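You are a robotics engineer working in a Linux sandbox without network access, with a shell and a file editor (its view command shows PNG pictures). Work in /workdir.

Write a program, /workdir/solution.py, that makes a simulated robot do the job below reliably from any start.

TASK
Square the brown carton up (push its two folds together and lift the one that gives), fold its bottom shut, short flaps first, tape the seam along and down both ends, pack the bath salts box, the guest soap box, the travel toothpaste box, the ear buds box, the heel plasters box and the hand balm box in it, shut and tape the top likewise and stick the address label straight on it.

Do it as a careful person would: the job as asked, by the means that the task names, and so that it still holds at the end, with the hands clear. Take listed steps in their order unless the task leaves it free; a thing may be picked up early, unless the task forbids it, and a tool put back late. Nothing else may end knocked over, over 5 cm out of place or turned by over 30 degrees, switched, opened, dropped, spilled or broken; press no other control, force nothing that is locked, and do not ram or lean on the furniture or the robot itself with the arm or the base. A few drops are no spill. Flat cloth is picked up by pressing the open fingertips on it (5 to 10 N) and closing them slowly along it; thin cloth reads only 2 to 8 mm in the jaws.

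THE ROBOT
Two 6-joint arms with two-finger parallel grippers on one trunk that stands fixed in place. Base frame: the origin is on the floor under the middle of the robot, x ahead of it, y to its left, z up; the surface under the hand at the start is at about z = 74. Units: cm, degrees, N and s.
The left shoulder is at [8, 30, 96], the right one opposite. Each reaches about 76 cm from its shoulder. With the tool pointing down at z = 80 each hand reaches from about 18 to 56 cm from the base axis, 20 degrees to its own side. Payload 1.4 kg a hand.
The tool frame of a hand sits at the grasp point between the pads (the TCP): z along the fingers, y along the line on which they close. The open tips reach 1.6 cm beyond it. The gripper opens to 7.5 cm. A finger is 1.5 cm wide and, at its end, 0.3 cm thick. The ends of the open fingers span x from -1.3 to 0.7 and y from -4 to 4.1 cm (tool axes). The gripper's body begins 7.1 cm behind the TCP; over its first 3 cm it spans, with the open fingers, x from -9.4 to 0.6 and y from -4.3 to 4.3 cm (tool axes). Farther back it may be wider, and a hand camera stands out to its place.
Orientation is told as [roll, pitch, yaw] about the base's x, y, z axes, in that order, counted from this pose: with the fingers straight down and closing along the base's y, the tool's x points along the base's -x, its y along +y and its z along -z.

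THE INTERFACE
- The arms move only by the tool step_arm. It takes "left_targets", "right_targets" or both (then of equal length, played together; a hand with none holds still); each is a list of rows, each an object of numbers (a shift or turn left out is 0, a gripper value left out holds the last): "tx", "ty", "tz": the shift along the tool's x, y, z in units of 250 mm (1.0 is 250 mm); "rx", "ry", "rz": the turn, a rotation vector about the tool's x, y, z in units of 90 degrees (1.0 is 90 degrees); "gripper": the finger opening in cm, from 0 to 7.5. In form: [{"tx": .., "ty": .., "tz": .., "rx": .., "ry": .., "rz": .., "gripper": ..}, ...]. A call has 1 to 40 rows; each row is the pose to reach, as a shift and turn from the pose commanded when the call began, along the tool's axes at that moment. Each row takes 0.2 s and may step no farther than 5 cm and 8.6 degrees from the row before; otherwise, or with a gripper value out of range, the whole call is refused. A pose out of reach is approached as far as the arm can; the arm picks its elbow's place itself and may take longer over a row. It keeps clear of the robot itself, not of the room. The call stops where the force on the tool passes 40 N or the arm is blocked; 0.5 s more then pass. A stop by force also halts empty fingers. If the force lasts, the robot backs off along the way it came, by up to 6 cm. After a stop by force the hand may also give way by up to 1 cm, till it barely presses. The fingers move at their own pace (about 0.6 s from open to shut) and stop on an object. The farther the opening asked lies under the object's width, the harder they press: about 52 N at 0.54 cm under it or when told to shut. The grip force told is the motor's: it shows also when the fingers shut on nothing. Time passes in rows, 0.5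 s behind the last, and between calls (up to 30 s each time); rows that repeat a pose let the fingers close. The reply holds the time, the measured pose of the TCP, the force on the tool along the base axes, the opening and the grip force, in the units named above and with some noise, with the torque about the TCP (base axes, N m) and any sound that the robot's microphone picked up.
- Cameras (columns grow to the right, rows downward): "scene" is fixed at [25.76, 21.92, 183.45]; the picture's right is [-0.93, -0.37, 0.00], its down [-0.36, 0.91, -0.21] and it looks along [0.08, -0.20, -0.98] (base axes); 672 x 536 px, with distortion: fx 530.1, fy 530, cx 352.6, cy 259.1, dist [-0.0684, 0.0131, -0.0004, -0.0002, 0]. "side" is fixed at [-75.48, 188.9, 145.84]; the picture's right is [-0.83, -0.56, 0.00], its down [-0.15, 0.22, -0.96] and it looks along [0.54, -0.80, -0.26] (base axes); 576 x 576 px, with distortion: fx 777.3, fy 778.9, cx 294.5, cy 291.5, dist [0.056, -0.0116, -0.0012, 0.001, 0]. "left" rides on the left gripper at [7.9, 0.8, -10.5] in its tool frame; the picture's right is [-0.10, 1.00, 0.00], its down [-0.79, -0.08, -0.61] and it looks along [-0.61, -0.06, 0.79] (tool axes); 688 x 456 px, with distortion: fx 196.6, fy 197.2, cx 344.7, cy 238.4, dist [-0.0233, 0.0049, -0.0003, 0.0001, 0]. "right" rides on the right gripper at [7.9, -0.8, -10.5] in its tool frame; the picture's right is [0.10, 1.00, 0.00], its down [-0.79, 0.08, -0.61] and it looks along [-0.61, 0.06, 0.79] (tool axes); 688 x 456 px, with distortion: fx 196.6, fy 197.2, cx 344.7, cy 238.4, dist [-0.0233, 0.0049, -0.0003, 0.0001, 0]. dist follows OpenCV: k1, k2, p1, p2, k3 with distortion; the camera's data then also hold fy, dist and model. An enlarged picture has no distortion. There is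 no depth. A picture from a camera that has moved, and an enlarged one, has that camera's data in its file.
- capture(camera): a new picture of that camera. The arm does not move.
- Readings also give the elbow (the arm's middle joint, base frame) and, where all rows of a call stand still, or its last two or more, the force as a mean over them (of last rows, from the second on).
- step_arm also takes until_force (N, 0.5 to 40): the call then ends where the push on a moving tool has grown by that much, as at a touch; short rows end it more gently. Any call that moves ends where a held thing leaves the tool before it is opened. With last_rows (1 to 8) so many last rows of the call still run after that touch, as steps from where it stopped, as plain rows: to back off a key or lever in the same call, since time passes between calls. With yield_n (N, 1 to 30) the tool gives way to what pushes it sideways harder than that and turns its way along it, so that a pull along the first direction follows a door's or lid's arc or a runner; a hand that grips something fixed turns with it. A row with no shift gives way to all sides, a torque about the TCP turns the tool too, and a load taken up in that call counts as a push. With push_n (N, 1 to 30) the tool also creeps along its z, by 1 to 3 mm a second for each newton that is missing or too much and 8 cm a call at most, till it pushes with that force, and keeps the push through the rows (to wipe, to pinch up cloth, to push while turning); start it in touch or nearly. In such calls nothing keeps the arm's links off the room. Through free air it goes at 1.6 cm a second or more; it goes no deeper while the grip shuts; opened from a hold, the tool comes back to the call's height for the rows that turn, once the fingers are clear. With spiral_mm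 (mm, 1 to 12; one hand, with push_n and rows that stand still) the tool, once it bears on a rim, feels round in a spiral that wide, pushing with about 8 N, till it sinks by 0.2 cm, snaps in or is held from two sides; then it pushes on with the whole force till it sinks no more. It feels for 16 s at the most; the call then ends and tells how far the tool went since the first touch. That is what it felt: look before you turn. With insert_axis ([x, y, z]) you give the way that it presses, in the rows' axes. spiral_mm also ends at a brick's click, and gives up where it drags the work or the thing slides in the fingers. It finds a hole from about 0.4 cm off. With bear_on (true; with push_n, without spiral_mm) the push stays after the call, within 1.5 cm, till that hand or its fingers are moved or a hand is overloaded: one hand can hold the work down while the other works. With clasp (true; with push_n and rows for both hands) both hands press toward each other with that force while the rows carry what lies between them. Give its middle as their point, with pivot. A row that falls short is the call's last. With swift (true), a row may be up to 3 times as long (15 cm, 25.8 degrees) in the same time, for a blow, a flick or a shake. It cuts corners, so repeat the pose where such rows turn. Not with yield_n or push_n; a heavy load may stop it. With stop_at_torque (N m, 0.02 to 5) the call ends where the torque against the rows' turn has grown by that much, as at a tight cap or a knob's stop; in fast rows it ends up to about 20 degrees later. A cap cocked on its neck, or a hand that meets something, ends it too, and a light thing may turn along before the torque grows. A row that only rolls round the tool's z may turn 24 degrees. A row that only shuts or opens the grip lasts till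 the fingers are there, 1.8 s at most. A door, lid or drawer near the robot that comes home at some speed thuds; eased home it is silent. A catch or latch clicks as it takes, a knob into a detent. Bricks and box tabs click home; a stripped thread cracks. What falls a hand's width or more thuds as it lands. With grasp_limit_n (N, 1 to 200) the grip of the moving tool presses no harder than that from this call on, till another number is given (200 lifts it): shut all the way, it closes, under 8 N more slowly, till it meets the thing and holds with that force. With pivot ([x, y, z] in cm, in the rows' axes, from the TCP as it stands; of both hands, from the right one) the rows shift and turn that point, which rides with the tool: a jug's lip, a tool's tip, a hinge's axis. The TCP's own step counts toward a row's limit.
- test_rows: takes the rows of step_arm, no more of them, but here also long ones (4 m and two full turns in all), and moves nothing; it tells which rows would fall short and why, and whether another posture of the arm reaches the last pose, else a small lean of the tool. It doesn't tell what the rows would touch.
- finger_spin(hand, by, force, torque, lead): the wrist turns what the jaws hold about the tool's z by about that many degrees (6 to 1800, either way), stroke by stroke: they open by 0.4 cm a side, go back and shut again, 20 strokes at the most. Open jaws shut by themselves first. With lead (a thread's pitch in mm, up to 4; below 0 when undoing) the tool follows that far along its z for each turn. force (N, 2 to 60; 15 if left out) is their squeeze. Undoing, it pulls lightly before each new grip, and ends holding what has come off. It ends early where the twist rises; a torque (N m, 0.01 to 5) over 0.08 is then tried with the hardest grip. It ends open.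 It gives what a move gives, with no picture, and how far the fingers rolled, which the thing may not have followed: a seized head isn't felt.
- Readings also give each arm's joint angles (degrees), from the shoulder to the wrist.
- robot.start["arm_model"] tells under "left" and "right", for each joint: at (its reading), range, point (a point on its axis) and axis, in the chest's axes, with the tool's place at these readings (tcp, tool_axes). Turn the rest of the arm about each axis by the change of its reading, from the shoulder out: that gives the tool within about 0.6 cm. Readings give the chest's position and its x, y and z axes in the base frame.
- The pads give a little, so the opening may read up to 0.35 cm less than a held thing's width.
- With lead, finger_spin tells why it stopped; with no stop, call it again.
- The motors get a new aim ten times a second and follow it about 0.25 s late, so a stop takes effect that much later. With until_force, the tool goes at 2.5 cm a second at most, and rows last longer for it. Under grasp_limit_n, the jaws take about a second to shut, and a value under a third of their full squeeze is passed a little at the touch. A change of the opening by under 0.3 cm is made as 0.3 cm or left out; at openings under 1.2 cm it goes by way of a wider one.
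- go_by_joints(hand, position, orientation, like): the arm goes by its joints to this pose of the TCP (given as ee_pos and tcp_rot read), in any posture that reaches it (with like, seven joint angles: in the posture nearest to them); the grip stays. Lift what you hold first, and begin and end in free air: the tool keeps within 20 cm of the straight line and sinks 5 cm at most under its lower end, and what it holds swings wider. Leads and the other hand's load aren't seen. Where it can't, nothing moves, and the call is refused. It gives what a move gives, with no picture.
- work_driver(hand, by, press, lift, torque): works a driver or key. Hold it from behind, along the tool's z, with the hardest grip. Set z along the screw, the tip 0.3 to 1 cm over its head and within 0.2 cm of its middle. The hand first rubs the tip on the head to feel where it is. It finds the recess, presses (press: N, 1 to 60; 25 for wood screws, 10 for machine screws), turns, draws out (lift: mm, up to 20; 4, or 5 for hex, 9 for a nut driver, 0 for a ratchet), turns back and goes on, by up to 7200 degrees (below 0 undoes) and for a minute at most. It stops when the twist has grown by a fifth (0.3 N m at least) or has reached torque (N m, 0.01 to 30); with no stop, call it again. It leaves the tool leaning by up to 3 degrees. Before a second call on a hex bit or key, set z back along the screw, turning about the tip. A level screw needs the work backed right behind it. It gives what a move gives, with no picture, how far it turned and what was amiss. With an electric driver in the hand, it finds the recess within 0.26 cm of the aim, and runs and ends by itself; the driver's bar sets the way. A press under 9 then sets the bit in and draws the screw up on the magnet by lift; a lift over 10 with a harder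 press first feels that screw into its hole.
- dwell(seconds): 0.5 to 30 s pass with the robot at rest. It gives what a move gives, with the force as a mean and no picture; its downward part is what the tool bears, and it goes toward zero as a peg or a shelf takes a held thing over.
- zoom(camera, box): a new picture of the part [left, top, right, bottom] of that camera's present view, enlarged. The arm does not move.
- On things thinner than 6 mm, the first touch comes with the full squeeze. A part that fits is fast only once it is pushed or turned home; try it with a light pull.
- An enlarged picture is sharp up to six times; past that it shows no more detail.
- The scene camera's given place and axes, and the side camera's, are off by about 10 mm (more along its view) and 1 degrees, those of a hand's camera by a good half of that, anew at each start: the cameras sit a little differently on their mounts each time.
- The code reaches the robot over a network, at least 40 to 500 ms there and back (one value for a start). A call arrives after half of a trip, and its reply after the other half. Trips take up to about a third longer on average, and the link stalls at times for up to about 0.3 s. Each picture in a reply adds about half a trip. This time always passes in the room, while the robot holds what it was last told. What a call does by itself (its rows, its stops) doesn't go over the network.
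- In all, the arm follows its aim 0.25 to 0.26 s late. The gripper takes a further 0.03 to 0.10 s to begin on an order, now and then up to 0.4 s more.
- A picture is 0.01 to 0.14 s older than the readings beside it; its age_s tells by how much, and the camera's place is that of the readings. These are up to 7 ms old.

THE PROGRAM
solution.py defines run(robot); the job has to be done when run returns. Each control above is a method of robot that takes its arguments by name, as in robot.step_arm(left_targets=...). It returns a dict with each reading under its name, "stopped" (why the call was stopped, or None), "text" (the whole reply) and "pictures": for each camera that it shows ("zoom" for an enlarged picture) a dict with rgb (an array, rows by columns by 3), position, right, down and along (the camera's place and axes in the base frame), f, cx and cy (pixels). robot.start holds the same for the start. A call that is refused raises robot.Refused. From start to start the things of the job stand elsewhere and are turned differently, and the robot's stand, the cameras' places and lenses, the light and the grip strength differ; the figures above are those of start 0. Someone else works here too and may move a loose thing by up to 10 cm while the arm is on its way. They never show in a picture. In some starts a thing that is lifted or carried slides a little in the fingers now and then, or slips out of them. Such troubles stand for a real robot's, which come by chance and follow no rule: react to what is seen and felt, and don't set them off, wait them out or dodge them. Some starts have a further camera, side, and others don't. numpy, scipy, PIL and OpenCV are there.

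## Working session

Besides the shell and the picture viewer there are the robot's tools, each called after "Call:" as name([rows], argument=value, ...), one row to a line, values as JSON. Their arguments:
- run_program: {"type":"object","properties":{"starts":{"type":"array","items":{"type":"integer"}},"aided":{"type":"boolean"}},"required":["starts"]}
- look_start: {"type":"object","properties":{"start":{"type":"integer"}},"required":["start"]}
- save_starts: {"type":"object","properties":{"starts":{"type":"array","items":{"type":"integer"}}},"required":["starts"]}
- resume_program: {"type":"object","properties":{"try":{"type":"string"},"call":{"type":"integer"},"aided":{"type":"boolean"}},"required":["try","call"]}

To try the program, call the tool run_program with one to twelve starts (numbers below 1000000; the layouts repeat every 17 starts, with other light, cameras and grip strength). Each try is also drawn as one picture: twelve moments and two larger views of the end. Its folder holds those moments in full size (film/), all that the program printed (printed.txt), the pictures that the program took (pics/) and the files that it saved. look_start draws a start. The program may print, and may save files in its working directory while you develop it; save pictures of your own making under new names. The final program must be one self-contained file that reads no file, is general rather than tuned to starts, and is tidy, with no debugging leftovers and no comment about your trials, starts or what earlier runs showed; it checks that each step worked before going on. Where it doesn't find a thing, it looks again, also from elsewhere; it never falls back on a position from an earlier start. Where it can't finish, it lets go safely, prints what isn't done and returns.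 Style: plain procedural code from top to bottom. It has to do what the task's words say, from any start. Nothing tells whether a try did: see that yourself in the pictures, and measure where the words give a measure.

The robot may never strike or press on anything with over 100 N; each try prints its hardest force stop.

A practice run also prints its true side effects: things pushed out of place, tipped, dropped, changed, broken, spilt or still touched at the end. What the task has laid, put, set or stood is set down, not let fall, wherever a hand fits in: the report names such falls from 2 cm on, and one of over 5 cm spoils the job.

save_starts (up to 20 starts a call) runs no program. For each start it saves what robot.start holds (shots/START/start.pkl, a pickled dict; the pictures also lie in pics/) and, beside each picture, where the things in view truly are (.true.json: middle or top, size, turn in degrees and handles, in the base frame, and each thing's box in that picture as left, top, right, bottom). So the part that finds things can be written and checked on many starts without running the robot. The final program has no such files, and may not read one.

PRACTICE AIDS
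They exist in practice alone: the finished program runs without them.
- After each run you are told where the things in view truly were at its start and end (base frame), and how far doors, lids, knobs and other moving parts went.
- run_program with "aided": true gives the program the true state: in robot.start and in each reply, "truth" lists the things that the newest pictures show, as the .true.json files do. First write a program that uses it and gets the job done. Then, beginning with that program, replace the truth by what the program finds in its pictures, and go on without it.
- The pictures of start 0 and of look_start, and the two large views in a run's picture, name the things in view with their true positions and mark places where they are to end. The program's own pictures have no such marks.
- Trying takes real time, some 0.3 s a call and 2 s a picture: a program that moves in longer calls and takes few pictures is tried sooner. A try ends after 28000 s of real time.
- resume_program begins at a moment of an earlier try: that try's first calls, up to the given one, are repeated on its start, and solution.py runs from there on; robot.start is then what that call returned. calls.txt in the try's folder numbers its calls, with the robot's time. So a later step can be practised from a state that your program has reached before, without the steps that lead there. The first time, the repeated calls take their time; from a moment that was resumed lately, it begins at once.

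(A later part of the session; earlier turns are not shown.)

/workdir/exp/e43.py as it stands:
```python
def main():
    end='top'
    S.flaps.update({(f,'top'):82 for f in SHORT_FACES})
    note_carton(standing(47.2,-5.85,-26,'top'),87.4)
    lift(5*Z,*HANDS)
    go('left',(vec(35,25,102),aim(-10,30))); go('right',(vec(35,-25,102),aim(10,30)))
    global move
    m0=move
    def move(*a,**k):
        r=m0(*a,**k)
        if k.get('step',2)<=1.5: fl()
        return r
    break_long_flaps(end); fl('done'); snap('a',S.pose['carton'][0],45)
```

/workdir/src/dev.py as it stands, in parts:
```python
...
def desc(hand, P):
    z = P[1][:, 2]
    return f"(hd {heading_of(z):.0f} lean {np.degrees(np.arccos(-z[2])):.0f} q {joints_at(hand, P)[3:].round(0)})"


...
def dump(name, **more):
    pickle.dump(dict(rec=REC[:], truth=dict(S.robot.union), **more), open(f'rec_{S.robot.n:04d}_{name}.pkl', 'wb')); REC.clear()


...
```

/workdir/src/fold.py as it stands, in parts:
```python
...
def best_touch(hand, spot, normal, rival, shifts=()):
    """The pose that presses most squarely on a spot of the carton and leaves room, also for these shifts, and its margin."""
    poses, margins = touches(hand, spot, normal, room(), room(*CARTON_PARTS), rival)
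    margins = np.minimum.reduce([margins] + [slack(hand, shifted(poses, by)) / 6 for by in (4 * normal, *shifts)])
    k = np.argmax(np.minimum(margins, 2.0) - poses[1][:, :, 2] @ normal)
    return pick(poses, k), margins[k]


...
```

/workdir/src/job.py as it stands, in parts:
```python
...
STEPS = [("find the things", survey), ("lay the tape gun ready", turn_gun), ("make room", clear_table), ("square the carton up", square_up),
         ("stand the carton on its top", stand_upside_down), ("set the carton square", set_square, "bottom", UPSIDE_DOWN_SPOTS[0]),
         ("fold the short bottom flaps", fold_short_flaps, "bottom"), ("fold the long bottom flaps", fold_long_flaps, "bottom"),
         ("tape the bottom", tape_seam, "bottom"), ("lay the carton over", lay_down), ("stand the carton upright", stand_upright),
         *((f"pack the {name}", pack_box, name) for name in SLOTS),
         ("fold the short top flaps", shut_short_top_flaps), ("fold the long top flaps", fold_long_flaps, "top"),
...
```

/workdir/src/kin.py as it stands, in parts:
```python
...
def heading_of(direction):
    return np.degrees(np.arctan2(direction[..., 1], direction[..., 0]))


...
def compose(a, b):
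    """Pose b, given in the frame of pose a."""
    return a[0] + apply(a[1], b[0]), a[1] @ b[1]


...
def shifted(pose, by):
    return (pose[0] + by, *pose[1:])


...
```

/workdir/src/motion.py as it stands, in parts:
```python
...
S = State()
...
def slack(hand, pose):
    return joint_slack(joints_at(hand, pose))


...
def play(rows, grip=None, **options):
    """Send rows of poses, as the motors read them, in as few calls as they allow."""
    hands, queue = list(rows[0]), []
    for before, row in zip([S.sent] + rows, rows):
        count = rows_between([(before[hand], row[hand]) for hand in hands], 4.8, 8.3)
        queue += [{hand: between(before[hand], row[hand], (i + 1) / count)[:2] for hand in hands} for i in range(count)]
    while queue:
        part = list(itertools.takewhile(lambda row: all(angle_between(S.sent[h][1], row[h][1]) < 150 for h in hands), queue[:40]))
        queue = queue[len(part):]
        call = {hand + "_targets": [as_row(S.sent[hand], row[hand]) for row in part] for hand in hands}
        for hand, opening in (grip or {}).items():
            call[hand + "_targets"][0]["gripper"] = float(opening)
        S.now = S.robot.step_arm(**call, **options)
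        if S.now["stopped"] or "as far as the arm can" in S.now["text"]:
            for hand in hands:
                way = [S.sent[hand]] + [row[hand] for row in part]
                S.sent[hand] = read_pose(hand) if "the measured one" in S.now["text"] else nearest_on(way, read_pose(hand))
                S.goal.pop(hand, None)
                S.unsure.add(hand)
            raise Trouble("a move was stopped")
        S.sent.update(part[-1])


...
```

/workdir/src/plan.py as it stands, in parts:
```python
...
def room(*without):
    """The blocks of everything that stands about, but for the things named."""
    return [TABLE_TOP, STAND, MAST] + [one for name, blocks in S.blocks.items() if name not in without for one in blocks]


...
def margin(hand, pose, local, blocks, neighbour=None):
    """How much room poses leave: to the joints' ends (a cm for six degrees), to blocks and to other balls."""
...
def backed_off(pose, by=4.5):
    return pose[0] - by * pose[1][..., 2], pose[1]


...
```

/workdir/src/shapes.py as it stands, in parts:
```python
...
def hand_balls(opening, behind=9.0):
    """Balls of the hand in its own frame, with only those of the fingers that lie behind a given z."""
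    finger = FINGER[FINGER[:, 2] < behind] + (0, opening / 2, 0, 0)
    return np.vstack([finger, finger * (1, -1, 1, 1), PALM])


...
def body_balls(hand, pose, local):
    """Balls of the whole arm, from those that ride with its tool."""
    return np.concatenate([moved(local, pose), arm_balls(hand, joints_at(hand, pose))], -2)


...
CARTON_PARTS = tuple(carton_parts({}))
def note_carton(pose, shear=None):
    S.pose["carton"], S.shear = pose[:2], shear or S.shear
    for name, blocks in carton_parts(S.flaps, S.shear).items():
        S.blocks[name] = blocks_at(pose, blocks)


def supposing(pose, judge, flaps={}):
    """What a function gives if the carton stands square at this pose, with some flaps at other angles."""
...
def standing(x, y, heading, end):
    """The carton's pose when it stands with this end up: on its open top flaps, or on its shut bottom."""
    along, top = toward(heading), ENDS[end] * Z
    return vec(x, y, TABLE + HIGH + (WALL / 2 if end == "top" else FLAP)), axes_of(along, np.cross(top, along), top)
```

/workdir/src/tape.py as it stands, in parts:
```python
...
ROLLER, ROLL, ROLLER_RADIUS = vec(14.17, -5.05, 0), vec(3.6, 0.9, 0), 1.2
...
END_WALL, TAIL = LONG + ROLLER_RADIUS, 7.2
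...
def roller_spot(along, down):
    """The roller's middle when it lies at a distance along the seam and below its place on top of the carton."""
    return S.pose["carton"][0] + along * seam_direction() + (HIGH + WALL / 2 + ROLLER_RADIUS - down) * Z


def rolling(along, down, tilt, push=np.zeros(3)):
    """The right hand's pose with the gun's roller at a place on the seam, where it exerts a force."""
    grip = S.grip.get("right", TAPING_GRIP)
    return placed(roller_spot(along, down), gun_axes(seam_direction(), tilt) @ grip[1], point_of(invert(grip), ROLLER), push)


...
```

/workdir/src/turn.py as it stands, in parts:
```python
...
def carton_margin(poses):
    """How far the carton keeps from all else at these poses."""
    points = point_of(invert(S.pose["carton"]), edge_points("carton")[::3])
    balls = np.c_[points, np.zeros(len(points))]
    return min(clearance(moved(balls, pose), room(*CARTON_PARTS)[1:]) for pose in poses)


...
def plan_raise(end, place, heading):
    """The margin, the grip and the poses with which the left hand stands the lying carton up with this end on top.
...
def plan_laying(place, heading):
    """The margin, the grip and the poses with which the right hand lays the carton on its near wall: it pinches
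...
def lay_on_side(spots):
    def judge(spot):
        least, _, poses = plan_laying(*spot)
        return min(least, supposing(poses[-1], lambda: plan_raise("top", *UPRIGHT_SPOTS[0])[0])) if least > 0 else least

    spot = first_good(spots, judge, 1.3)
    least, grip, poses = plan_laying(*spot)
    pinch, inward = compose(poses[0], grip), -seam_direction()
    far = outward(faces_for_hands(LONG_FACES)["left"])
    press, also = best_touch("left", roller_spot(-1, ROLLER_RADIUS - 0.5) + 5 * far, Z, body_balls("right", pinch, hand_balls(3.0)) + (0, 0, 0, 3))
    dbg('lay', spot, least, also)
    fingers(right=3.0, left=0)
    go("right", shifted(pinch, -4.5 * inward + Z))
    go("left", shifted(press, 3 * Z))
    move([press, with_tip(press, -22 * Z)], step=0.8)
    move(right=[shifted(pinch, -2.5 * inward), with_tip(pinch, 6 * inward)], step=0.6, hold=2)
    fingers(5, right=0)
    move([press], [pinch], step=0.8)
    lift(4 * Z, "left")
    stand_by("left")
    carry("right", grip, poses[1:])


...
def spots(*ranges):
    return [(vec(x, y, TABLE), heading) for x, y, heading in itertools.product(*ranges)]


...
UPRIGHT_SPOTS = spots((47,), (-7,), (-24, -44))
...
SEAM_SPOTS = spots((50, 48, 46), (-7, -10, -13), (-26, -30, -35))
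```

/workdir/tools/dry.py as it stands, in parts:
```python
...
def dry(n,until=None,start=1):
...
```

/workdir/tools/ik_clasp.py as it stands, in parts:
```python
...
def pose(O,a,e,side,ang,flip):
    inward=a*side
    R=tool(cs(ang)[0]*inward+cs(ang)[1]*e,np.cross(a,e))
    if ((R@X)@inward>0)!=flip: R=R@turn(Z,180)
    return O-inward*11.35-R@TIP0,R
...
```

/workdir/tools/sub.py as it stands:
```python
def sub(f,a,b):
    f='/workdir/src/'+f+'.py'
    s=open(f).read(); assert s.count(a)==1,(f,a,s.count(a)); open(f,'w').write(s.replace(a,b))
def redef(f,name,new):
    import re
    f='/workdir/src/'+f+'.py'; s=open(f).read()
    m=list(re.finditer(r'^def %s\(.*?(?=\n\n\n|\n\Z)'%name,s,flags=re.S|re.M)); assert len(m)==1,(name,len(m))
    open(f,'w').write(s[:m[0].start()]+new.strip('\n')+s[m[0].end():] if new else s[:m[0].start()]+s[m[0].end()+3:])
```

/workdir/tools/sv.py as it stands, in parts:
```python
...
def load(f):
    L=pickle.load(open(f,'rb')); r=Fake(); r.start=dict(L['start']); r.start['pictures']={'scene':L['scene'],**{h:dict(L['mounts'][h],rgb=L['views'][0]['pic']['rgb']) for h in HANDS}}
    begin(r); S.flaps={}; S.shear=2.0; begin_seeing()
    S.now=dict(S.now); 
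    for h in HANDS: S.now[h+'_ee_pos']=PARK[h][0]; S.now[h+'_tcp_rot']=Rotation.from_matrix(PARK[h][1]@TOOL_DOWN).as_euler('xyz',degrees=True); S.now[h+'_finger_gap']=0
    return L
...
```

```bash
cd /workdir && cat src/fold.py
```

```text
# ---------------------------------------------------------------- folding flaps

TIP_BALL = vec(-0.2, 0, 1.1)
FORK, SPREAD = 3.5, 6.5
BREAK_ANGLES = (0, 15, 30, 45, 60, 75, 90)
BREAK_REACH = (6.0, 6.0, 6.2, 6.3, 6.0, 5.6, 5.3)
INTO_PINCH, OVER_FLAP = -1.2 * Z, 3.0 * Z


def with_tip(pose, push, tip=TIP_BALL):
    """The same pose, pushing with the fingertips."""
    return placed(point_of(pose, tip), pose[1], tip, push)


def facing(face):
    pair = SHORT_FACES if face in SHORT_FACES else LONG_FACES
    return pair[face == pair[0]]


def outward(face):
    return S.pose["carton"][1] @ wall_frame(face, S.shear)[1]


def seam_direction():
    """The way that the tape runs: along the carton, from the robot's right to its left."""
    along = S.pose["carton"][1][:, 0]
    return along * np.sign(along[1])


def faces_for_hands(pair):
    """The face of a pair that lies on each hand's side."""
    left = max(pair, key=lambda face: outward(face)[1])
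    return {"left": left, "right": facing(left)}


def note_flaps(pair, end, angle):
    S.flaps.update({(face, end): angle for face in pair})
    note_carton(S.pose["carton"])


def flap_spot(face, end, angle, reach=None):
    """Where the middle of the fingertips lies when they touch a flap's outer face, and that face's normal."""
    pose = compose(S.pose["carton"], flap_frame(face, end, angle, S.shear))
    reach = np.interp(angle, BREAK_ANGLES, BREAK_REACH) if reach is None else reach
    return point_of(pose, vec(0, reach, 0.6 + WALL / 2)), pose[1][:, 2]


def folded_with(face, end):
    """A flap and those that it comes to lie on."""
    return [(face, end)] + [(short, end) for short in SHORT_FACES if face in LONG_FACES]


def flap_blocks(face, end, angle):
    return blocks_at(S.pose["carton"], [flap_block(face, end, angle, S.shear)])


def touches(hand, spot, normal, touched, blocks, rival, R=ORIENTATIONS, opening=0.0):
    """All poses with the fingertips at a spot on some blocks' face, and their margins."""
    R = R[R[:, :, 2] @ normal < -0.25]
    poses = spot - R @ TIP_BALL, R
    return poses, np.minimum(margin(hand, poses, hand_balls(opening, 1.0), blocks, rival),
                             3 * clearance(moved(hand_balls(opening, -1.0), poses), touched))


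def best_touch(hand, spot, normal, rival, shifts=()):
    """The pose that presses most squarely on a spot of the carton and leaves room, also for these shifts, and its margin."""
    poses, margins = touches(hand, spot, normal, room(), room(*CARTON_PARTS), rival)
    margins = np.minimum.reduce([margins] + [slack(hand, shifted(poses, by)) / 6 for by in (4 * normal, *shifts)])
    k = np.argmax(np.minimum(margins, 2.0) - poses[1][:, :, 2] @ normal)
    return pick(poses, k), margins[k]


def ghost(spot, out):
    """Balls about where a hand will be that reaches for a spot from outside and above."""
    return np.array([(*(spot + d * unit(out + 1.5 * Z)), d / 3) for d in (1, 4, 8, 12)])


def push_flap(hand, face, end, path, tip, holding):
    """Fold a flap as hard as it takes, while the other hand backs the light carton."""
    helper, out = other(hand), outward(face)
    push, held = 4.0 if face in SHORT_FACES else 6.0, where(helper)[0]
    for pose, angle in zip(path[1:], BREAK_ANGLES[1:]):
        normal = flap_spot(face, end, angle)[1]
        for _ in range(4):
            move(**{hand: [with_tip(pose, -push * normal, tip)], helper: [with_tip(holding, push * (normal @ out) * out)]}, step=1.0)
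            slid = (where(helper)[0] - held) @ out
            lag = (point_of(where(hand), tip) - point_of(pose, tip) - slid * out) @ normal + 0.08 * push
            push = np.clip(push + 1.8 * (lag - 0.4), 2.0, 18.0)
            if lag < 1.0:
                break


def fork_tip(flip):
    return vec(-0.2, flip * (FORK / 2 + 0.15), 1.3)


def fork_options(hand, face, end, angle, flip, rival, leans):
    """Poses in which the open fingers straddle a flap at this angle and the outer one's pad bears on it, and their margins."""
    slant, lean = grid(range(-60, 61, 6), leans)
    c, s = cos_sin(slant)
    R = S.pose["carton"][1] @ flap_frame(face, end, lean)[1] @ tool(vec(s, -c, 0), flip * Z)
    spot, normal = flap_spot(face, end, angle)
    poses = spot - 0.3 * normal - R @ fork_tip(flip), R
    margins = margin(hand, poses, hand_balls(FORK), room(*folded_with(face, end)), rival)
    return poses, margins if angle else np.minimum(margins, slack(hand, shifted(poses, OVER_FLAP)) / 6 + 0.5)


def plan_fork(hand, face, end, rival, first=(0,), later=range(-40, 1, 8)):
    """The pinch of a flap, the poses that fold it with the outer finger, and their least margin."""
    plans = [smoothest(hand, [fork_options(hand, face, end, angle, flip, rival, later if angle else first) for angle in BREAK_ANGLES])
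             for flip in (1, -1)]
    path, least = max(plans, key=lambda plan: plan[1])
    return shifted(path[0], (FORK / 2 - 0.15 - WALL / 2) * outward(face) + INTO_PINCH), path, least


def fork_flap(hand, face, end, path, holding):
    """Let go of a pinched flap and fold it."""
    fingers(**{hand: FORK})
    move(**{hand: path[:1]}, step=1.0)
    push_flap(hand, face, end, path, fork_tip(np.sign(path[0][1][:, 1] @ outward(face))), holding)


def plan_short_breaks(end):
    """The right hand's pinch of its short flap, each hand's poses that fold its flap, and the least margin."""
    faces = faces_for_hands(SHORT_FACES)
    rival = ghost(flap_spot(faces["right"], end, 0)[0], np.zeros(3))
    pinch, paths, margins = {}, {}, {}
    for hand in ("left", "right", "left"):
        pinch[hand], paths[hand], margins[hand] = plan_fork(hand, faces[hand], end, rival)
        rival = body_balls(hand, pinch[hand], hand_balls(0))
    return pinch["right"], paths, min(margins.values())


def break_short_flaps(end):
    """Fold the short flaps for the first time: the left one while the right one is pinched, which keeps the
    carton square, and the right one while the left hand backs the end wall."""
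    faces = faces_for_hands(SHORT_FACES)
    pinch, paths, least = plan_short_breaks(end)
    dbg("break short", least.round(1), *[desc(h, paths[h][k]) for h in HANDS for k in (0, -1)])
    stop, out = flap_spot(faces["left"], end, 0, -0.9)
    fingers(left=FORK, right=5)
    go("left", shifted(paths["left"][0], OVER_FLAP + out))
    go("right", shifted(pinch, OVER_FLAP - INTO_PINCH))
    stayed("carton")
    move([shifted(paths["left"][0], out)], [pinch], step=1.0)
    fingers(5, right=0)
    pinched("right")
    fork_flap("left", faces["left"], end, paths["left"], pinch)
    dbg(fl('left'))
    move(paths["left"][:2:-1] + [shifted(paths["left"][3], 3 * Z)], [pinch], step=1.5)
    note_flaps([faces["left"]], end, 45.0)
    backing, also = best_touch("left", stop, out, np.vstack([body_balls("right", pose, hand_balls(FORK)) for pose in paths["right"]]))
    dbg("backing", also, desc("left", backing))
    fingers(left=0)
    go("left", shifted(backing, 2.5 * out))
    move([backing], step=0.8)
    fork_flap("right", faces["right"], end, paths["right"], backing)
    dbg(fl('right'))
    move([backing, shifted(backing, 2.5 * out)], paths["right"][:2:-1] + [shifted(paths["right"][3], 3 * Z)], step=1.5)
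    note_flaps([faces["right"]], end, 45.0)


OVERBEND = (20, 55, 90, 120, 148)


def plan_overbend(end):
    """For each hand the poses that press its short flap deep into the carton, and the least margin."""
    faces = faces_for_hands(SHORT_FACES)
    blocks = room(*[(face, end) for face in SHORT_FACES])
    rivals = [ghost(flap_spot(faces["right"], end, angle)[0], outward(faces["right"])) for angle in OVERBEND]
    paths, margins = {}, {}
    for hand in 2 * HANDS:
        face = faces[hand]
        paths[hand], margins[hand] = smoothest(hand, [
            touches(hand, *flap_spot(face, end, angle, 5.0 + (angle < 60)), flap_blocks(face, end, max(angle, 40)), blocks, rival)
            for angle, rival in zip(OVERBEND, rivals)])
        rivals = [body_balls(hand, pose, hand_balls(0, 1.0)) for pose in paths[hand]]
    return paths, min(margins.values())


def overbend_short_flaps(end):
    """Press both short flaps in so far and so long that they spring back to about level."""
    faces = faces_for_hands(SHORT_FACES)
    paths, least = plan_overbend(end)
    dbg("overbend", least.round(1), *[desc(h, paths[h][k]) for h in HANDS for k in (0, -1)])
    fingers(left=0, right=0)
    for hand in HANDS:
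        go(hand, paths[hand][0])
    move(**{hand: [with_tip(pose, -min(3, angle / 30) * flap_spot(faces[hand], end, angle)[1])
                   for pose, angle in zip(paths[hand], OVERBEND)] for hand in HANDS}, step=1.0)
    rest(20)
    dbg(fl("held"))
    move(**{hand: paths[hand][::-1] for hand in HANDS}, step=1.5)
    note_flaps(SHORT_FACES, end, 90.0)


def side_touches(spot, normal, touched, blocks, rival):
    """The right hand touches a long side with both fingers, side by side, so that the carton cannot swivel."""
    R = aim(heading_of(seam_direction()) - 90, np.arange(30, 80, 5), np.zeros(10))
    return touches("right", spot, normal, touched, blocks, rival, R, SPREAD)


def plan_long_breaks(end):
    """The left hand's pinch and poses for the far flap, the right one's for the near flap and wall, and the least margin."""
    faces = faces_for_hands(LONG_FACES)
    far, near = faces["left"], faces["right"]
    stop, out = flap_spot(near, end, 0, -0.8)
    pinch, far_path, least = plan_fork("left", far, end, ghost(stop, 3 * out))
    rival = body_balls("left", pinch, hand_balls(0))
    _, near_path, also = plan_fork("right", near, end, rival, (-16, -24, -32), (-16, -24, -32))
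    blocks = room("walls", *folded_with(near, end))
    backing, third = smoothest("right", [side_touches(stop + d * out, out, room(), blocks, rival) for d in (2.5, 0)])
    return pinch, far_path, near_path, backing, min(least, also, third)


def break_long_flaps(end):
    """Fold each long flap down and hold it till its crease gives; they spring back about half way."""
    faces = faces_for_hands(LONG_FACES)
    pinch, far_path, near_path, backing, least = plan_long_breaks(end)
    dbg("break long", least.round(1), desc("left", pinch), desc("left", far_path[-1]), desc("right", near_path[0]), desc("right", near_path[-1]), desc("right", backing[1]))
    fingers(left=5, right=FORK)
    go("left", shifted(pinch, OVER_FLAP - INTO_PINCH))
    go("right", shifted(near_path[0], OVER_FLAP + outward(faces["right"])))
    stayed("carton")
    move([pinch], [shifted(near_path[0], outward(faces["right"]))], step=1.0)
    fingers(5, left=0)
    pinched("left")
    fork_flap("right", faces["right"], end, near_path, pinch)
    move([pinch], [with_tip(near_path[-1], -8 * Z)])
    rest(15)
    move(right=near_path[:0:-1], step=1.5)
    dbg(fl("back"))
    note_flaps([faces["right"]], end, 53.0)
    fingers(right=SPREAD)
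    go("right", backing[0])
    move(right=backing[1:], step=0.8)
    fork_flap("left", faces["left"], end, far_path[:5], backing[1])
    move([far_path[3], far_path[2], shifted(far_path[2], 4 * Z)], backing[::-1], step=1.5)
    note_flaps([faces["left"]], end, 37.0)


def pinches(depth, alongs=(0.0,)):
    """Ways to pinch a flap, in its own frame: anywhere along it, slanted within its plane and either way round."""
    along, slant, flip = grid(alongs, range(-60, 61, 6), (1, -1))
    c, s = cos_sin(slant)
    return vec(along, FLAP - depth, 0), tool(vec(s, -c, 0), vec(0, 0, flip))


def carry_by_short_flaps(end, target):
    """Pinch both short flaps, set the carton down at a pose and pull it square."""
    faces = faces_for_hands(SHORT_FACES)
    start, grips, paths = S.pose["carton"], pinches(1.3), {}
    flaps = lambda hand, t: compose(between(start, target, t), flap_frame(faces[hand], end, 0, S.shear + t * (91 - S.shear)))
    for hand in HANDS:
        own = [one for name, blocks in carton_parts(S.flaps).items() if name != (faces[hand], end) for one in blocks]
        first = compose(flaps(hand, 0), grips)
        margins = np.minimum.reduce([margin(hand, first, hand_balls(5), room((faces[hand], end))), slack(hand, shifted(first, OVER_FLAP - INTO_PINCH)) / 6,
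                             margin(hand, compose(flaps(hand, 1), grips), hand_balls(3), room(*CARTON_PARTS) + blocks_at(target, own))])
        k = np.argmax(np.minimum(margins, 2.5) - abs(grips[1][:, 0, 2]))
        paths[hand] = [shifted(compose(flaps(hand, t), pick(grips, k)), 0.5 * Z * (0 < t < 1)) for t in np.linspace(0, 1, 7)]
        dbg('carry', hand, margins[k])
    fingers(left=5, right=5)
    for hand in HANDS:
        go(hand, shifted(paths[hand][0], OVER_FLAP - INTO_PINCH))
    stayed("carton")
    move(**{hand: paths[hand][:1] for hand in HANDS}, step=1.0)
    fingers(5, left=0, right=0)
    pinched(*HANDS)
    move(**paths, step=1.0, hold=2)
    fingers(left=4, right=4)
    lift(OVER_FLAP - INTO_PINCH, *HANDS)
    note_carton(target, 90.0)


def angles_of(pair, end):
    return np.array([S.flaps.get((face, end), 0.0) for face in pair])


def look_at_flaps(pair, end):
    stand_by(*HANDS)
    track(*[(face, end) for face in pair])
    return angles_of(pair, end)


def fold_short_flaps(end):
    if angles_of(SHORT_FACES, end).min() < 25:
        break_short_flaps(end)
        look_at_flaps(SHORT_FACES, end)
    overbend_short_flaps(end)
    require(look_at_flaps(SHORT_FACES, end).min() > 72, "the short flaps do not stay down")
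```

```bash
cd /workdir && cat src/tape.py
```

```text
# ---------------------------------------------------------------- the tape gun

# The gun's frame: x from the handle to the roll, y to the blade's side, z up as it lies.
ROLLER, ROLL, ROLLER_RADIUS = vec(14.17, -5.05, 0), vec(3.6, 0.9, 0), 1.2
GUN_WEIGHT, GUN_CENTRE = 4.3, vec(3, -0.5, 0)
GUN_BALLS = np.array([(*(ROLL + 3.4 * toward(a) + z * Z), 2.0) for a in range(0, 360, 40) for z in (-1, 1)]
                     + [(x, -1.7, -0.6, 1.6) for x in (-14, -11.5, -9, -6.5, -4)]
                     + [(*(ROLLER + z * Z), ROLLER_RADIUS) for z in (-1.6, 0, 1.6)] + [(11.5, -3.2, -2, 1.2), (9.5, -2.2, -2, 1.6)])
# The wrist can take the gun as it is found only one way round, and can tape with it only the other way round.
PLAIN_GRIP, TAPING_GRIP = (vec(-6, -1.7, -0.6), aim(0, 20)), (vec(-6, -1.7, -0.6), aim(0, 10, 180))
END_WALL, TAIL = LONG + ROLLER_RADIUS, 7.2
# The roller's places along the seam and below the top, and the gun's tilts.
FIRST_WALL = ((-END_WALL - 1.5, 6.0, 10), (-END_WALL, -1, 10))
LAST_WALL = ((9.5, 0, 30), (END_WALL + 1, -1, 58), (END_WALL, TAIL, 55), (END_WALL, TAIL, 35))


def take_gun(grip):
    """Take the gun by its handle and raise it a little."""
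    relocate("gun")
    fingers(right=5.5)
    go("right", backed_off(compose(S.pose["gun"], grip), 6))
    stayed("gun")
    pose = compose(S.pose["gun"], grip)
    move(right=[backed_off(pose, 3), pose], step=1.0, hold=1)
    fingers(5, right=0)
    require(abs(gap("right") - 2.2) < 0.5, "the fingers missed the gun's handle")
    take_up("right", "gun", grip, GUN_BALLS)
    S.load["right"] = GUN_WEIGHT, point_of(invert(grip), GUN_CENTRE)
    lift(2.5 * Z, "right", step=1.0)


def lay_gun(target):
    pose = compose(target, S.grip["right"])
    go("right", shifted(pose, 2.5 * Z))
    move(right=[pose], step=0.6)
    del S.load["right"]
    move(right=[pose], hold=1)
    let_go("right", target, 5.5)
    move(right=[backed_off(pose, 6)])


def turn_gun():
    """Lay the gun down aside, turned so that it can be taken for taping."""
    def judge(pose):
        hands = [backed_off(compose(pose, grip), by) for grip in (PLAIN_GRIP, TAPING_GRIP) for by in (0, 6)]
        balls = moved(GUN_BALLS, pose)
        return min(clearance(balls, room("gun")[1:] + work_area()), (balls[:, 0] - balls[:, 3]).min() - S.near_edge + 4, 69 + balls[:, 1].min(),
                   *(margin("right", hand, hand_balls(5.5), room("gun")[1:]) for hand in hands))

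    places = [(vec(x, y, THINGS["gun"].height), turn(Z, yaw)) for x, y, yaw in zip(*grid(range(34, 56, 3), range(-58, -41, 3), range(35, 86, 10)))]
    target = first_good(sorted(places, key=lambda pose: norm(pose[0] - (42, -54, 77))), judge, 2.0)
    dbg('gun to', target[0], heading_of(target[1][:, 0]))
    take_gun(PLAIN_GRIP)
    lay_gun(target)
    S.gun_place = target


def return_gun():
    take_gun(PLAIN_GRIP)
    lay_gun(S.home)
    stand_by("right")
    relocate("gun")
    require(norm(S.pose["gun"][0] - S.home[0]) < 3 and angle_between(S.pose["gun"][1], S.home[1]) < 15, "the gun is not back")


def gun_axes(travel, tilt):
    """The gun upright over its roller, its handle tilted ahead by an angle."""
    c, s = cos_sin(tilt)
    return axes_of(-s * travel - c * Z, s * Z - c * travel, np.cross(Z, travel))


def roller_spot(along, down):
    """The roller's middle when it lies at a distance along the seam and below its place on top of the carton."""
    return S.pose["carton"][0] + along * seam_direction() + (HIGH + WALL / 2 + ROLLER_RADIUS - down) * Z


def rolling(along, down, tilt, push=np.zeros(3)):
    """The right hand's pose with the gun's roller at a place on the seam, where it exerts a force."""
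    grip = S.grip.get("right", TAPING_GRIP)
    return placed(roller_spot(along, down), gun_axes(seam_direction(), tilt) @ grip[1], point_of(invert(grip), ROLLER), push)


def hand_with_gun():
    return np.vstack([hand_balls(2.2), moved(GUN_BALLS, invert(TAPING_GRIP))])


def straddle():
    """The left hand's pose with a fingertip on each long flap."""
    R = aim(heading_of(-seam_direction()), 50)
    return roller_spot(6, ROLLER_RADIUS - 0.5) - R @ TIP_BALL, R


def plan_hold():
    """The margin and the pose of the left hand as it presses on the carton's top while the gun works on the last wall."""
    rival = np.vstack([body_balls("right", rolling(*stage), hand_with_gun()) for stage in LAST_WALL])
    heading, lean, along = grid(range(-130, -50, 10), (36, 46, 56), (-4, 0, 4))
    R = aim(heading, lean)
    poses = roller_spot(along[:, None], ROLLER_RADIUS - 0.5) + 5 * np.cross(seam_direction(), Z) - R @ TIP_BALL, R
    margins = margin("left", poses, hand_balls(0, 1.0), room(*CARTON_PARTS), rival)
    return margins.max(), pick(poses, margins.argmax())


def seam_spot(end):
    """Where the carton can stand for its long flaps to be folded and taped."""
    def taping():
        least = min(margin("right", rolling(*stage), hand_with_gun(), room(*CARTON_PARTS)) for stage in FIRST_WALL + LAST_WALL)
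        return min(least + 0.3, plan_hold()[0])

    def judge(pose):
        return min(supposing(pose, lambda: min(plan_long_breaks(end)[-1], carton_margin([pose]))),
                   supposing(pose, taping, {(face, end): 90.0 for face in LONG_FACES}))

    return first_good([spot_pose(spot, end) for spot in SEAM_SPOTS], judge)


def hold_flaps_down(end):
    """Press both long flaps shut with the left hand, a finger on each."""
    faces = faces_for_hands(LONG_FACES)
    far, near = FLAP * (1 - cos_sin(angles_of(faces.values(), end))[1])
    require(far + near < 6.0, "the long flaps stand too far open")
    pose, aside = straddle(), (far - near) / 2 * outward(faces["left"])
    fingers(left=7.5)
    go("left", shifted(pose, 7 * Z + aside))
    move([with_tip(shifted(pose, 3.5 * Z + aside), -4 * Z), with_tip(shifted(pose, 1.5 * Z), -10 * Z), with_tip(pose, -20 * Z)], step=0.7)
    note_flaps(LONG_FACES, end, 90.0)


def roll_tape():
    """Roll tape up the first end wall, along the seam and down the last wall, and cut it there."""
    ahead, down, low = 6 * seam_direction(), -6 * Z, FIRST_WALL[0][1]
    go("right", rolling(*FIRST_WALL[0]))
    move(right=[rolling(-END_WALL, low, 10), rolling(-END_WALL, low, 10, ahead)], step=0.6, hold=3)
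    dbg(gt('press'))
    move(right=[rolling(-END_WALL, 2.2, 10, ahead), rolling(-END_WALL, 2.2, 10), rolling(-END_WALL - 0.5, -1, 10), rolling(-10.2, -1, 10),
                rolling(-10.2, 0, 10), rolling(-10.2, 0, 10, down), rolling(1, 0, 10, down)], step=0.6)
    dbg(gt('half'))
    move([straddle(), shifted(straddle(), 3 * Z + 2 * seam_direction())], step=1.0)
    fingers(left=0)
    stand_by("left")
    move(right=[rolling(9.5, 0, 30, down)], step=0.6)
    least, holding = plan_hold()
    dbg('hold', least)
    go("left", shifted(holding, 3 * Z))
    move([holding, with_tip(holding, -22 * Z)], step=0.8)
    move(right=[rolling(9.5, 0, 30), rolling(10, -1, 35), rolling(END_WALL + 1, -1, 58), rolling(END_WALL + 1, 2.4, 58), rolling(END_WALL, 2.4, 58)], step=0.7)
    dbg(gt('wall'))
    move(right=[rolling(END_WALL, 2.4, 58, -ahead)] * 2 + [rolling(END_WALL, TAIL, 55, -ahead)], step=0.5, hold=1)
    dbg(gt('down'))
    move(right=[rolling(END_WALL, TAIL, tilt, -ahead) for tilt in (48, 48, 41, 41, 34, 34, 27, 27)], step=0.5)
    dbg(gt('cut'))
    move(right=[rolling(END_WALL + 1, TAIL, 27), rolling(END_WALL + 4, 5, 27), rolling(END_WALL + 2, -8, 20)], step=1.0)
    move([holding, shifted(holding, 4 * Z)])


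def tape_seam(end):
    take_gun(TAPING_GRIP)
    go("right", rolling(-3, -10, 20))
    look_in_hand("right")
    track(*[(face, end) for face in LONG_FACES])
    hold_flaps_down(end)
    roll_tape()
    stand_by("left")
    lay_gun(S.gun_place)
    require(look_at_flaps(LONG_FACES, end).min() > 80, "the tape does not hold the flaps")
    note_flaps(SHORT_FACES + LONG_FACES, end, 90.0)
```

```bash
cd /workdir && cat tools/dry.py && cat tmp/t1.py | head -30 && cat tools/lib.py && tail -5 tmp/dry/5.txt | cut -c1-220
```

```text
"""dry run of the whole chain with a kinematic fake robot: dry.py layout [until]"""
src=open('/workdir/tmp/t1.py').read().split("if __name__")[0]; exec(src)
class Dry:
    class Refused(Exception): pass
    def __init__(s,start): s.start=start; s.n=0; s.truth={}; s.rows=0
    def reply(s): s.n+=1; return dict(S.now,stopped=None,text='')
    def step_arm(s,**k):
        S.now=dict(S.now)
        for h in HANDS:
            rows=k.get(h+'_targets')
            if not rows: continue
            g=rows[0].get('gripper',gap(h)); r=rows[-1]
            set_now(h,compose(S.sent[h],(vec(r['tx'],r['ty'],r['tz'])*25,from_rotvec(vec(r['rx'],r['ry'],r['rz'])*math.pi/2))),g or 0.25)
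        s.rows+=len(k.get('left_targets') or k['right_targets'])+3.5
        return s.reply()
    def dwell(s,seconds): s.rows+=5*seconds; return s.reply()
def dry(n,until=None,start=1):
    global shoot,relocate,track,look_in_hand,require,fl,gt,contents,checkpoint
    sc,H,T=get(n); S.robot=Dry(S.robot.start)
    for h in HANDS: set_now(h,PARK[h]); S.sent[h]=read_pose(h)
    S.near_edge,S.home=min(corners_of(name)[:,0].min() for name in THINGS),S.pose['gun']
    shoot=lambda *a: sc; relocate=lambda name:(np.zeros(3),np.eye(3)); track=lambda *f,**k:1; look_in_hand=lambda h:None
    fl=gt=lambda *a:None; contents=lambda:None
    def require(c,w):
        if not c and 'missed' not in w: raise Trouble(w)
    for what,step,*args in STEPS[start:until]:
        t=time.process_time(); r=S.robot.rows
        try: step(*args)
        except Exception as e: print('FAILED',what,repr(e)); traceback.print_exc(limit=-3); return
        print(f'DONE {what} cpu {time.process_time()-t:.0f} sim {(S.robot.rows-r)/5:.0f}')
if __name__=='__main__':
    for n in sys.argv[1].split(','):
        print('=== layout',n); dry(int(n),int(sys.argv[2]) if len(sys.argv)>2 else None)
exec(open('/workdir/tools/sv.py').read())
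def get(n):
    if os.path.exists(f'runs/078_start{n}'): sc,H,T=load_run(f'runs/078_start{n}')
    else:
        L=load(f'runs/077_start{n}/survey.pkl'); sc=[make_view('scene',L['scene'])]; H=hand_views(L); T=L['truth']
    S.flaw,P=pickle.load(open(f'tmp/cal_{n}.pkl','rb'))
    for k,p in P.items(): note(k,p)
    return sc,H,T
if __name__=='__main__':
  ims=[]
  for n in range(17):
    sc,H,T=get(n); v=sc[0]
    P=vec(*np.meshgrid(np.arange(115,0,-0.4),np.arange(90,-90,-0.4),indexing='ij'),74)
    px,_=project(v.lens,view_pose(v),P)
    im=np.clip(cv2.remap(v.rgb,px.astype(np.float32),None,cv2.INTER_LINEAR),0,255).astype(np.uint8)
    for y in range(-80,81,20): cv2.line(im,(int((90-y)/0.4),0),(int((90-y)/0.4),8),(255,0,0),1)
    for x in range(20,101,20): cv2.line(im,(0,int((115-x)/0.4)),(8,int((115-x)/0.4)),(255,0,0),1)
    cv2.putText(im,str(n),(15,25),0,0.7,(255,0,0),2)
    ims.append(im)
  sheet(ims,4)
import os
os.chdir('/workdir')
_src=''.join(open(f'src/{p}.py').read() for p in open('src/ORDER').read().split())+open('src/dev.py').read()
exec(compile(_src,'lib','exec'))
S.flaw={h:np.zeros(18) for h in HANDS}; S.goal,S.load,S.carried,S.pose,S.blocks,S.flaps,S.held,S.grip=({} for _ in range(8))
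418 slide left 10.2 (hd -65 lean 54 q [ 6. 25. 18.]) (hd -35 lean 54 q [-2.  2.  0.])
428 break long 2.0 (hd -35 lean 48 q [12.  2.  0.]) (hd -35 lean 48 q [ 6. -4. -6.]) (hd 34 lean 17 q [54. -7. 50.]) (hd 34 lean 17 q [48. -5. 54.]) (hd 55 lean 60 q [-20. -43. -32.])
DONE fold the long top flaps cpu 2 sim 120
479 hold 1.6
FAILED tape the top Trouble('a place is out of reach')
```

```bash
cd /workdir && export OMP_NUM_THREADS=1 OPENBLAS_NUM_THREADS=1 && cat > tmp/t9.py <<'EOF'
exec(open('/workdir/tools/lib.py').read())
S.shear=90
for end in ('top','bottom'):
  for spot in SEAM_SPOTS[::4]:
    note_carton(standing(*spot[0][:2],spot[1],end),90)
    print(end,spot[0][:2],spot[1],[int(slack('right',rolling(*s))) for s in ((END_WALL,TAIL,55),(END_WALL,TAIL,35),(END_WALL,TAIL,27),(END_WALL+1,TAIL,27),(END_WALL+4,5,27),(END_WALL+2,-8,20),None or (END_WALL+2,6,35),(END_WALL+3,3,45),(END_WALL+2,-5,45),(END_WALL+3,-1,58))])
EOF
python3 tmp/t9.py; cat > /tmp/e.py <<'EOF'
exec(open('/workdir/tools/sub.py').read())
sub('motion','''        if S.now["stopped"] or "as far as the arm can" in S.now["text"]:
''','''        misses = [float(cm) + float(degrees) / 4 for cm, degrees in re.findall(r"short by ([\\d.]+) cm and ([\\d.]+) deg", S.now["text"])]
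        if misses:
            S.unsure.update(hands)
        if S.now["stopped"] or max(misses, default=0) > 2.5:
''')
sub('turn','''    press, also = best_touch("left", roller_spot(-1, ROLLER_RADIUS - 0.5) + 5 * far, Z, body_balls("right", pinch, hand_balls(3.0)) + (0, 0, 0, 3))
''','''    rival = np.vstack([body_balls("right", shifted(pinch, by), hand_balls(3.0)) + (0, 0, 0, 2) for by in (0 * Z, 6 * Z + 3 * inward)])
    press, also = best_touch("left", roller_spot(-1, ROLLER_RADIUS - 0.5) + 5 * far, Z, rival)
''')
EOF
python3 /tmp/e.py; head -20 src/kin.py; grep -rh "as far as" runs/*/printed.txt | sed 's/.*text: //' | cut -c1-200 | sort | uniq | shuf -n 6 --random-source=src/kin.py
```

```text
top [50. -7.] -26 [9, 21, 24, 24, 26, 54, 22, 22, 35, 24]
top [ 50. -10.] -30 [9, 19, 22, 22, 24, 53, 20, 21, 34, 23]
top [ 50. -13.] -35 [10, 19, 21, 21, 24, 52, 20, 22, 34, 24]
top [ 48. -10.] -26 [6, 14, 17, 17, 19, 49, 15, 16, 29, 17]
top [ 48. -13.] -30 [6, 12, 16, 15, 18, 48, 13, 15, 29, 17]
top [46. -7.] -35 [17, 26, 26, 26, 30, 55, 28, 32, 43, 37]
top [ 46. -13.] -26 [1, 7, 11, 11, 13, 46, 8, 10, 25, 11]
bottom [50. -7.] -26 [22, 31, 36, 35, 38, 71, 33, 34, 50, 34]
bottom [ 50. -10.] -30 [21, 30, 34, 33, 37, 71, 32, 33, 49, 34]
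bottom [ 50. -13.] -35 [22, 29, 33, 33, 37, 69, 32, 33, 49, 35]
bottom [ 48. -10.] -26 [15, 25, 30, 29, 33, 66, 27, 28, 45, 29]
bottom [ 48. -13.] -30 [15, 24, 28, 28, 32, 64, 26, 28, 45, 29]
bottom [46. -7.] -35 [33, 35, 37, 37, 42, 73, 38, 43, 57, 46]
bottom [ 46. -13.] -26 [9, 20, 25, 25, 29, 59, 23, 24, 42, 25]
import functools
import itertools
import math
from types import SimpleNamespace

import cv2
import numpy as np
from scipy import ndimage
from scipy.optimize import least_squares
from scipy.spatial.transform import Rotation

# ---------------------------------------------------------------- geometry and the arms' kinematics
# A pose is a pair of place and axes. Most functions take one value or a whole array of them.

HANDS = ("left", "right")
SIDE = {"left": 1.0, "right": -1.0}
TABLE = 74.0
X, Y, Z = np.eye(3)
TOOL_DOWN = np.diag([-1.0, 1.0, -1.0])
WRIST_TO_TCP = np.array([4.4, 0.0, 16.635])
right hand out of reach, approached as far as the arm can: row 10 (row 10: the arm would meet the other arm; short by 0.6 cm and 0.0 degrees)]
['clock: 380.3', 'right hand out of reach, approached as far as the arm can: row 19 (row 19: the arm would meet the other arm; short by 0.9 cm and 2.0 degrees)', "right joints allow a turn about the t
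left hand out of reach, approached as far as the arm can: row 1 (row 1: the arm can't take that pose from this posture; short by 0.0 cm and 3.0 degrees)]
left hand out of reach, approached as far as the arm can: row 1 (row 1: the arm would meet the other arm; short by 1.0 cm and 0.0 degrees)]
right hand out of reach, approached as far as the arm can: row 21 (row 21: the arm would meet the other arm; short by 0.6 cm and 1.0 degrees)]
right hand out of reach, approached as far as the arm can: row 19 (row 19: the arm would meet the other arm; short by 0.9 cm and 2.0 degrees)]
```

```bash
cd /workdir && export OMP_NUM_THREADS=1 OPENBLAS_NUM_THREADS=1 && sed -i 's/^import math$/import math\nimport re/' src/kin.py && sed -i "s/traceback.print_exc(limit=-3); return/print(*[f.name+': '+f.line[:110] for f in traceback.extract_tb(e.__traceback__)[1:-1]],sep='\\\\n'); return/; s/    def require(c,w):/    def require(c,w):\n        if w=='the carton stays flat': return/" tools/dry.py && (python3 tools/dry.py 5 > tmp/dry/5.txt 2>&1 & python3 tools/dry.py 16 > tmp/dry/16.txt 2>&1; python3 tools/dry.py 10 > tmp/dry/10.txt 2>&1; wait); for n in 5 16 10; do tail -7 tmp/dry/$n.txt | cut -c1-200; done
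```

```text
444 break long 2.0 (hd -35 lean 48 q [12.  2.  0.]) (hd -35 lean 48 q [ 6. -4. -6.]) (hd 34 lean 17 q [54. -7. 50.]) (hd 34 lean 17 q [48. -5. 54.]) (hd 55 lean 60 q [-20. -43. -32.])
DONE fold the long top flaps cpu 2 sim 120
495 hold 1.6
FAILED tape the top Trouble('a place is out of reach')
tape_seam: 
roll_tape: 
move: 
198 first_good 18 -0.1
198 lay (array([ 50., -11.,  74.]), -44) -0.1 1.0
FAILED lay the carton over Trouble('a place is out of reach')
lay_down: 
stand_by: 
go: 
move: 
237 first_good 2 1.2
237 raise (array([47., -7., 74.]), -24) 1.2 (hd -84 lean 90 q [-60.  64. -91.]) (hd -24 lean 60 q [ -8. -28. -20.])
FAILED stand the carton upright Trouble('the arm finds no free way')
stand_upright: 
raise_carton: 
reach_in: 
go: 
```

```bash
cd /workdir && export OMP_NUM_THREADS=1 OPENBLAS_NUM_THREADS=1 && python3 - <<'EOF'
s=open('tools/dry.py').read()
s=s.replace("    for what,step,*args in STEPS[start:until]:\n        t=","""    global move
    def move(left=None,right=None,_move=move,**k):
        for h,path in (('left',left),('right',right)):
            sl=[int(slack(h,p)) for p in path or []]
            if min(sl,default=9)<0: print('   SLACK',h,sl,sys._getframe(1).f_code.co_name,sys._getframe(1).f_lineno)
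        return _move(left,right,**k)
    for what,step,*args in STEPS[start:until]:
        pickle.dump({k:v for k,v in S.__dict__.items() if k!='robot'},open(f'tmp/dry/{n}_{STEPS.index((what,step,*args))}.pkl','wb'))
        t=""").replace("STEPS.index((what,step,*args))","[x[0] for x in STEPS].index(what)")
s=s.replace("    shoot=lambda *a: sc;","    if start>1: S.__dict__.update(pickle.load(open(f'tmp/dry/{n}_{start}.pkl','rb')))\n    shoot=lambda *a: sc;")
s=s.replace("dry(int(n),int(sys.argv[2]) if len(sys.argv)>2 else None)","dry(int(n),*map(int,sys.argv[2:]))")
open('tools/dry.py','w').write(s)
EOF
(python3 tools/dry.py 5 > tmp/dry/5.txt 2>&1 & python3 tools/dry.py 16 > tmp/dry/16.txt 2>&1; python3 tools/dry.py 10 > tmp/dry/10.txt 2>&1; wait); grep -h "SLACK" tmp/dry/{5,16,10}.txt | cut -c1-200;  grep -h "first_good\|slide" tmp/dry/5.txt | tail -4
```

```text
   SLACK left [12, -8] roll_tape 1979
   SLACK right [14, 14, 13, 13, 12, 12, 11, 11, 10, 10, 9, 9, 8, 8, 7, 7, 6, 6, 5, 5, -188, -187, -191, 11, 15, 19, 23, 27, 31, 35, 39, 43, 47, 51, 55, 58, 57, 57, 57, 56, 56, 55, 55, 55, 54, 54, 53, 
249 first_good 1 2.0
258 slide left 6.3 (hd -24 lean 48 q [ 5. -8. -9.]) (hd -65 lean 48 q [18. 22. 19.])
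434 first_good 6 1.6
434 slide left 10.2 (hd -65 lean 54 q [ 6. 25. 18.]) (hd -35 lean 54 q [-2.  2.  0.])
```

```bash
cd /workdir && export OMP_NUM_THREADS=1 OPENBLAS_NUM_THREADS=1 && cat > tmp/t9.py <<'EOF'
exec(open('/workdir/tools/lib.py').read())
for n in (5,16):
  S.__dict__.update(pickle.load(open(f'tmp/dry/{n}_9.pkl','rb')))
  print(n,S.pose['carton'][0],heading_of(S.pose['carton'][1][:,0]),S.pose['leaflet'][0])
  for spot in spots((50,46),(-7,-11),(-34,-44,-54)):
    least,grip,poses=plan_laying(*spot)
    hands = [compose(pose, grip) for pose in poses] + [backed_off(compose(poses[-1], grip), 5)]
    print(spot[0][:2],spot[1],np.array([margin("right", pose, hand_balls(3.0), room(*CARTON_PARTS)) for pose in hands]).round(1),[int(slack('right',p)) for p in hands],carton_margin(poses).round(1),
      [round(supposing(poses[-1], lambda: plan_raise("top", *u)[0]),1) for u in UPRIGHT_SPOTS])
print([desc('right',p) for p in hands[::3]])
EOF
python3 tmp/t9.py
```

```text
5 [50.  -7.  86.6] -26.0 [ 88.54 -10.71  87.3 ]
[50. -7.] -34 [ 0.8  3.8  4.2  4.5  4.8  5.   3.3 -1.1] [20, 22, 25, 27, 28, 29, 20, 15] 17.7 [2.0, 2.0]
[50. -7.] -44 [0.8 4.1 4.8 5.3 5.7 5.1 4.5 1.8] [20, 24, 28, 32, 33, 30, 27, 21] 17.8 [2.0, 2.0]
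[50. -7.] -54 [0.8 4.2 5.4 5.7 5.  4.  3.1 2.3] [20, 26, 32, 34, 29, 24, 18, 13] 17.7 [1.9, 1.9]
[ 50. -11.] -34 [ 0.8  3.7  4.   4.3  4.6  4.8  2.3 -1.4] [20, 22, 24, 25, 27, 28, 13, 8] 99.0 [2.0, 2.0]
[ 50. -11.] -44 [0.8 4.  4.6 5.1 5.4 5.4 3.8 1.5] [20, 24, 27, 30, 32, 32, 22, 19] 99.0 [2.0, 2.0]
[ 50. -11.] -54 [0.8 4.2 5.3 5.9 5.2 4.4 3.6 2.7] [20, 26, 31, 35, 31, 26, 21, 15] 99.0 [2.0, 2.0]
[46. -7.] -34 [ 0.8  3.9  4.5  4.9  5.2  3.3 -0.2 -3.6] [20, 23, 26, 29, 31, 31, 17, 13] 18.7 [2.0, 2.0]
[46. -7.] -44 [ 0.8  4.2  5.1  5.7  5.4  4.6  2.6 -1.6] [20, 25, 30, 34, 32, 27, 23, 17] 18.9 [2.0, 2.0]
[46. -7.] -54 [0.8 4.2 5.7 5.6 4.7 3.6 2.5 1.6] [20, 27, 34, 33, 27, 21, 15, 9] 19.0 [2.0, 2.0]
[ 46. -11.] -34 [ 0.8  3.8  4.3  4.7  5.   3.  -0.5 -3.7] [20, 23, 25, 28, 29, 30, 10, 6] 99.0 [2.0, 2.0]
[ 46. -11.] -44 [ 0.8  4.2  4.9  5.5  5.6  4.9  2.3 -1.9] [20, 25, 29, 32, 33, 29, 19, 16] 99.0 [2.0, 2.0]
[ 46. -11.] -54 [0.8 4.2 5.6 5.7 4.9 3.9 2.9 1.5] [20, 27, 33, 34, 29, 23, 17, 11] 99.0 [2.0, 2.0]
16 [ 48.  -13.   86.6] -26.0 [71.66  2.73 87.3 ]
[50. -7.] -34 [ 0.8  4.   4.5  4.9  5.2  4.6  2.7 -1.7] [21, 24, 27, 29, 31, 32, 16, 11] -0.2 [-0.2, -0.2]
[50. -7.] -44 [0.8 4.2 5.1 5.7 5.8 5.2 4.3 1.2] [21, 26, 30, 34, 34, 31, 25, 21] -0.1 [-0.2, -0.2]
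[50. -7.] -54 [0.8 4.2 5.8 5.9 5.1 4.1 3.2 2.3] [21, 28, 34, 35, 30, 24, 19, 14] -0.2 [-0.2, -0.2]
[ 50. -11.] -34 [ 0.8  3.9  4.3  4.7  5.   4.3  1.7 -2. ] [21, 23, 25, 27, 29, 31, 10, 5] -0.2 [-0.1, -0.1]
[ 50. -11.] -44 [0.8 4.2 4.9 5.4 5.8 5.6 3.2 0.9] [21, 25, 29, 32, 34, 33, 18, 14] -0.1 [-0.2, -0.1]
[ 50. -11.] -54 [0.8 4.2 5.5 6.  5.3 4.5 3.6 2.7] [21, 27, 33, 36, 31, 26, 21, 16] -0.2 [-0.2, -0.2]
[46. -7.] -34 [ 0.8  4.2  4.8  5.3  5.5  2.5 -0.8 -4. ] [21, 25, 28, 31, 33, 33, 13, 9] 0.7 [0.7, 0.7]
[46. -7.] -44 [ 0.8  4.2  5.4  6.1  5.5  4.7  2.  -2.3] [21, 27, 32, 36, 32, 28, 21, 17] 0.4 [0.4, 0.4]
[46. -7.] -54 [0.8 4.2 6.1 5.7 4.8 3.7 2.6 1.1] [21, 29, 36, 33, 28, 21, 15, 9] 0.4 [0.4, 0.4]
[ 46. -11.] -34 [ 0.8  4.1  4.6  5.1  5.3  2.2 -1.1 -4. ] [21, 24, 27, 30, 32, 32, 6, 2] 0.8 [0.8, 0.8]
[ 46. -11.] -44 [ 0.8  4.2  5.2  5.9  5.7  4.4  1.7 -2.5] [21, 26, 31, 35, 34, 30, 15, 12] 0.6 [0.6, 0.6]
[ 46. -11.] -54 [0.8 4.2 5.9 5.8 5.  4.  3.  0.9] [21, 28, 35, 34, 29, 23, 17, 12] 0.6 [0.6, 0.6]
['(hd -26 lean 50 q [ 22.  48. -97.])', '(hd -9 lean 63 q [  3.  53. -78.])', '(hd -14 lean 90 q [-64.  70. -86.])']
```

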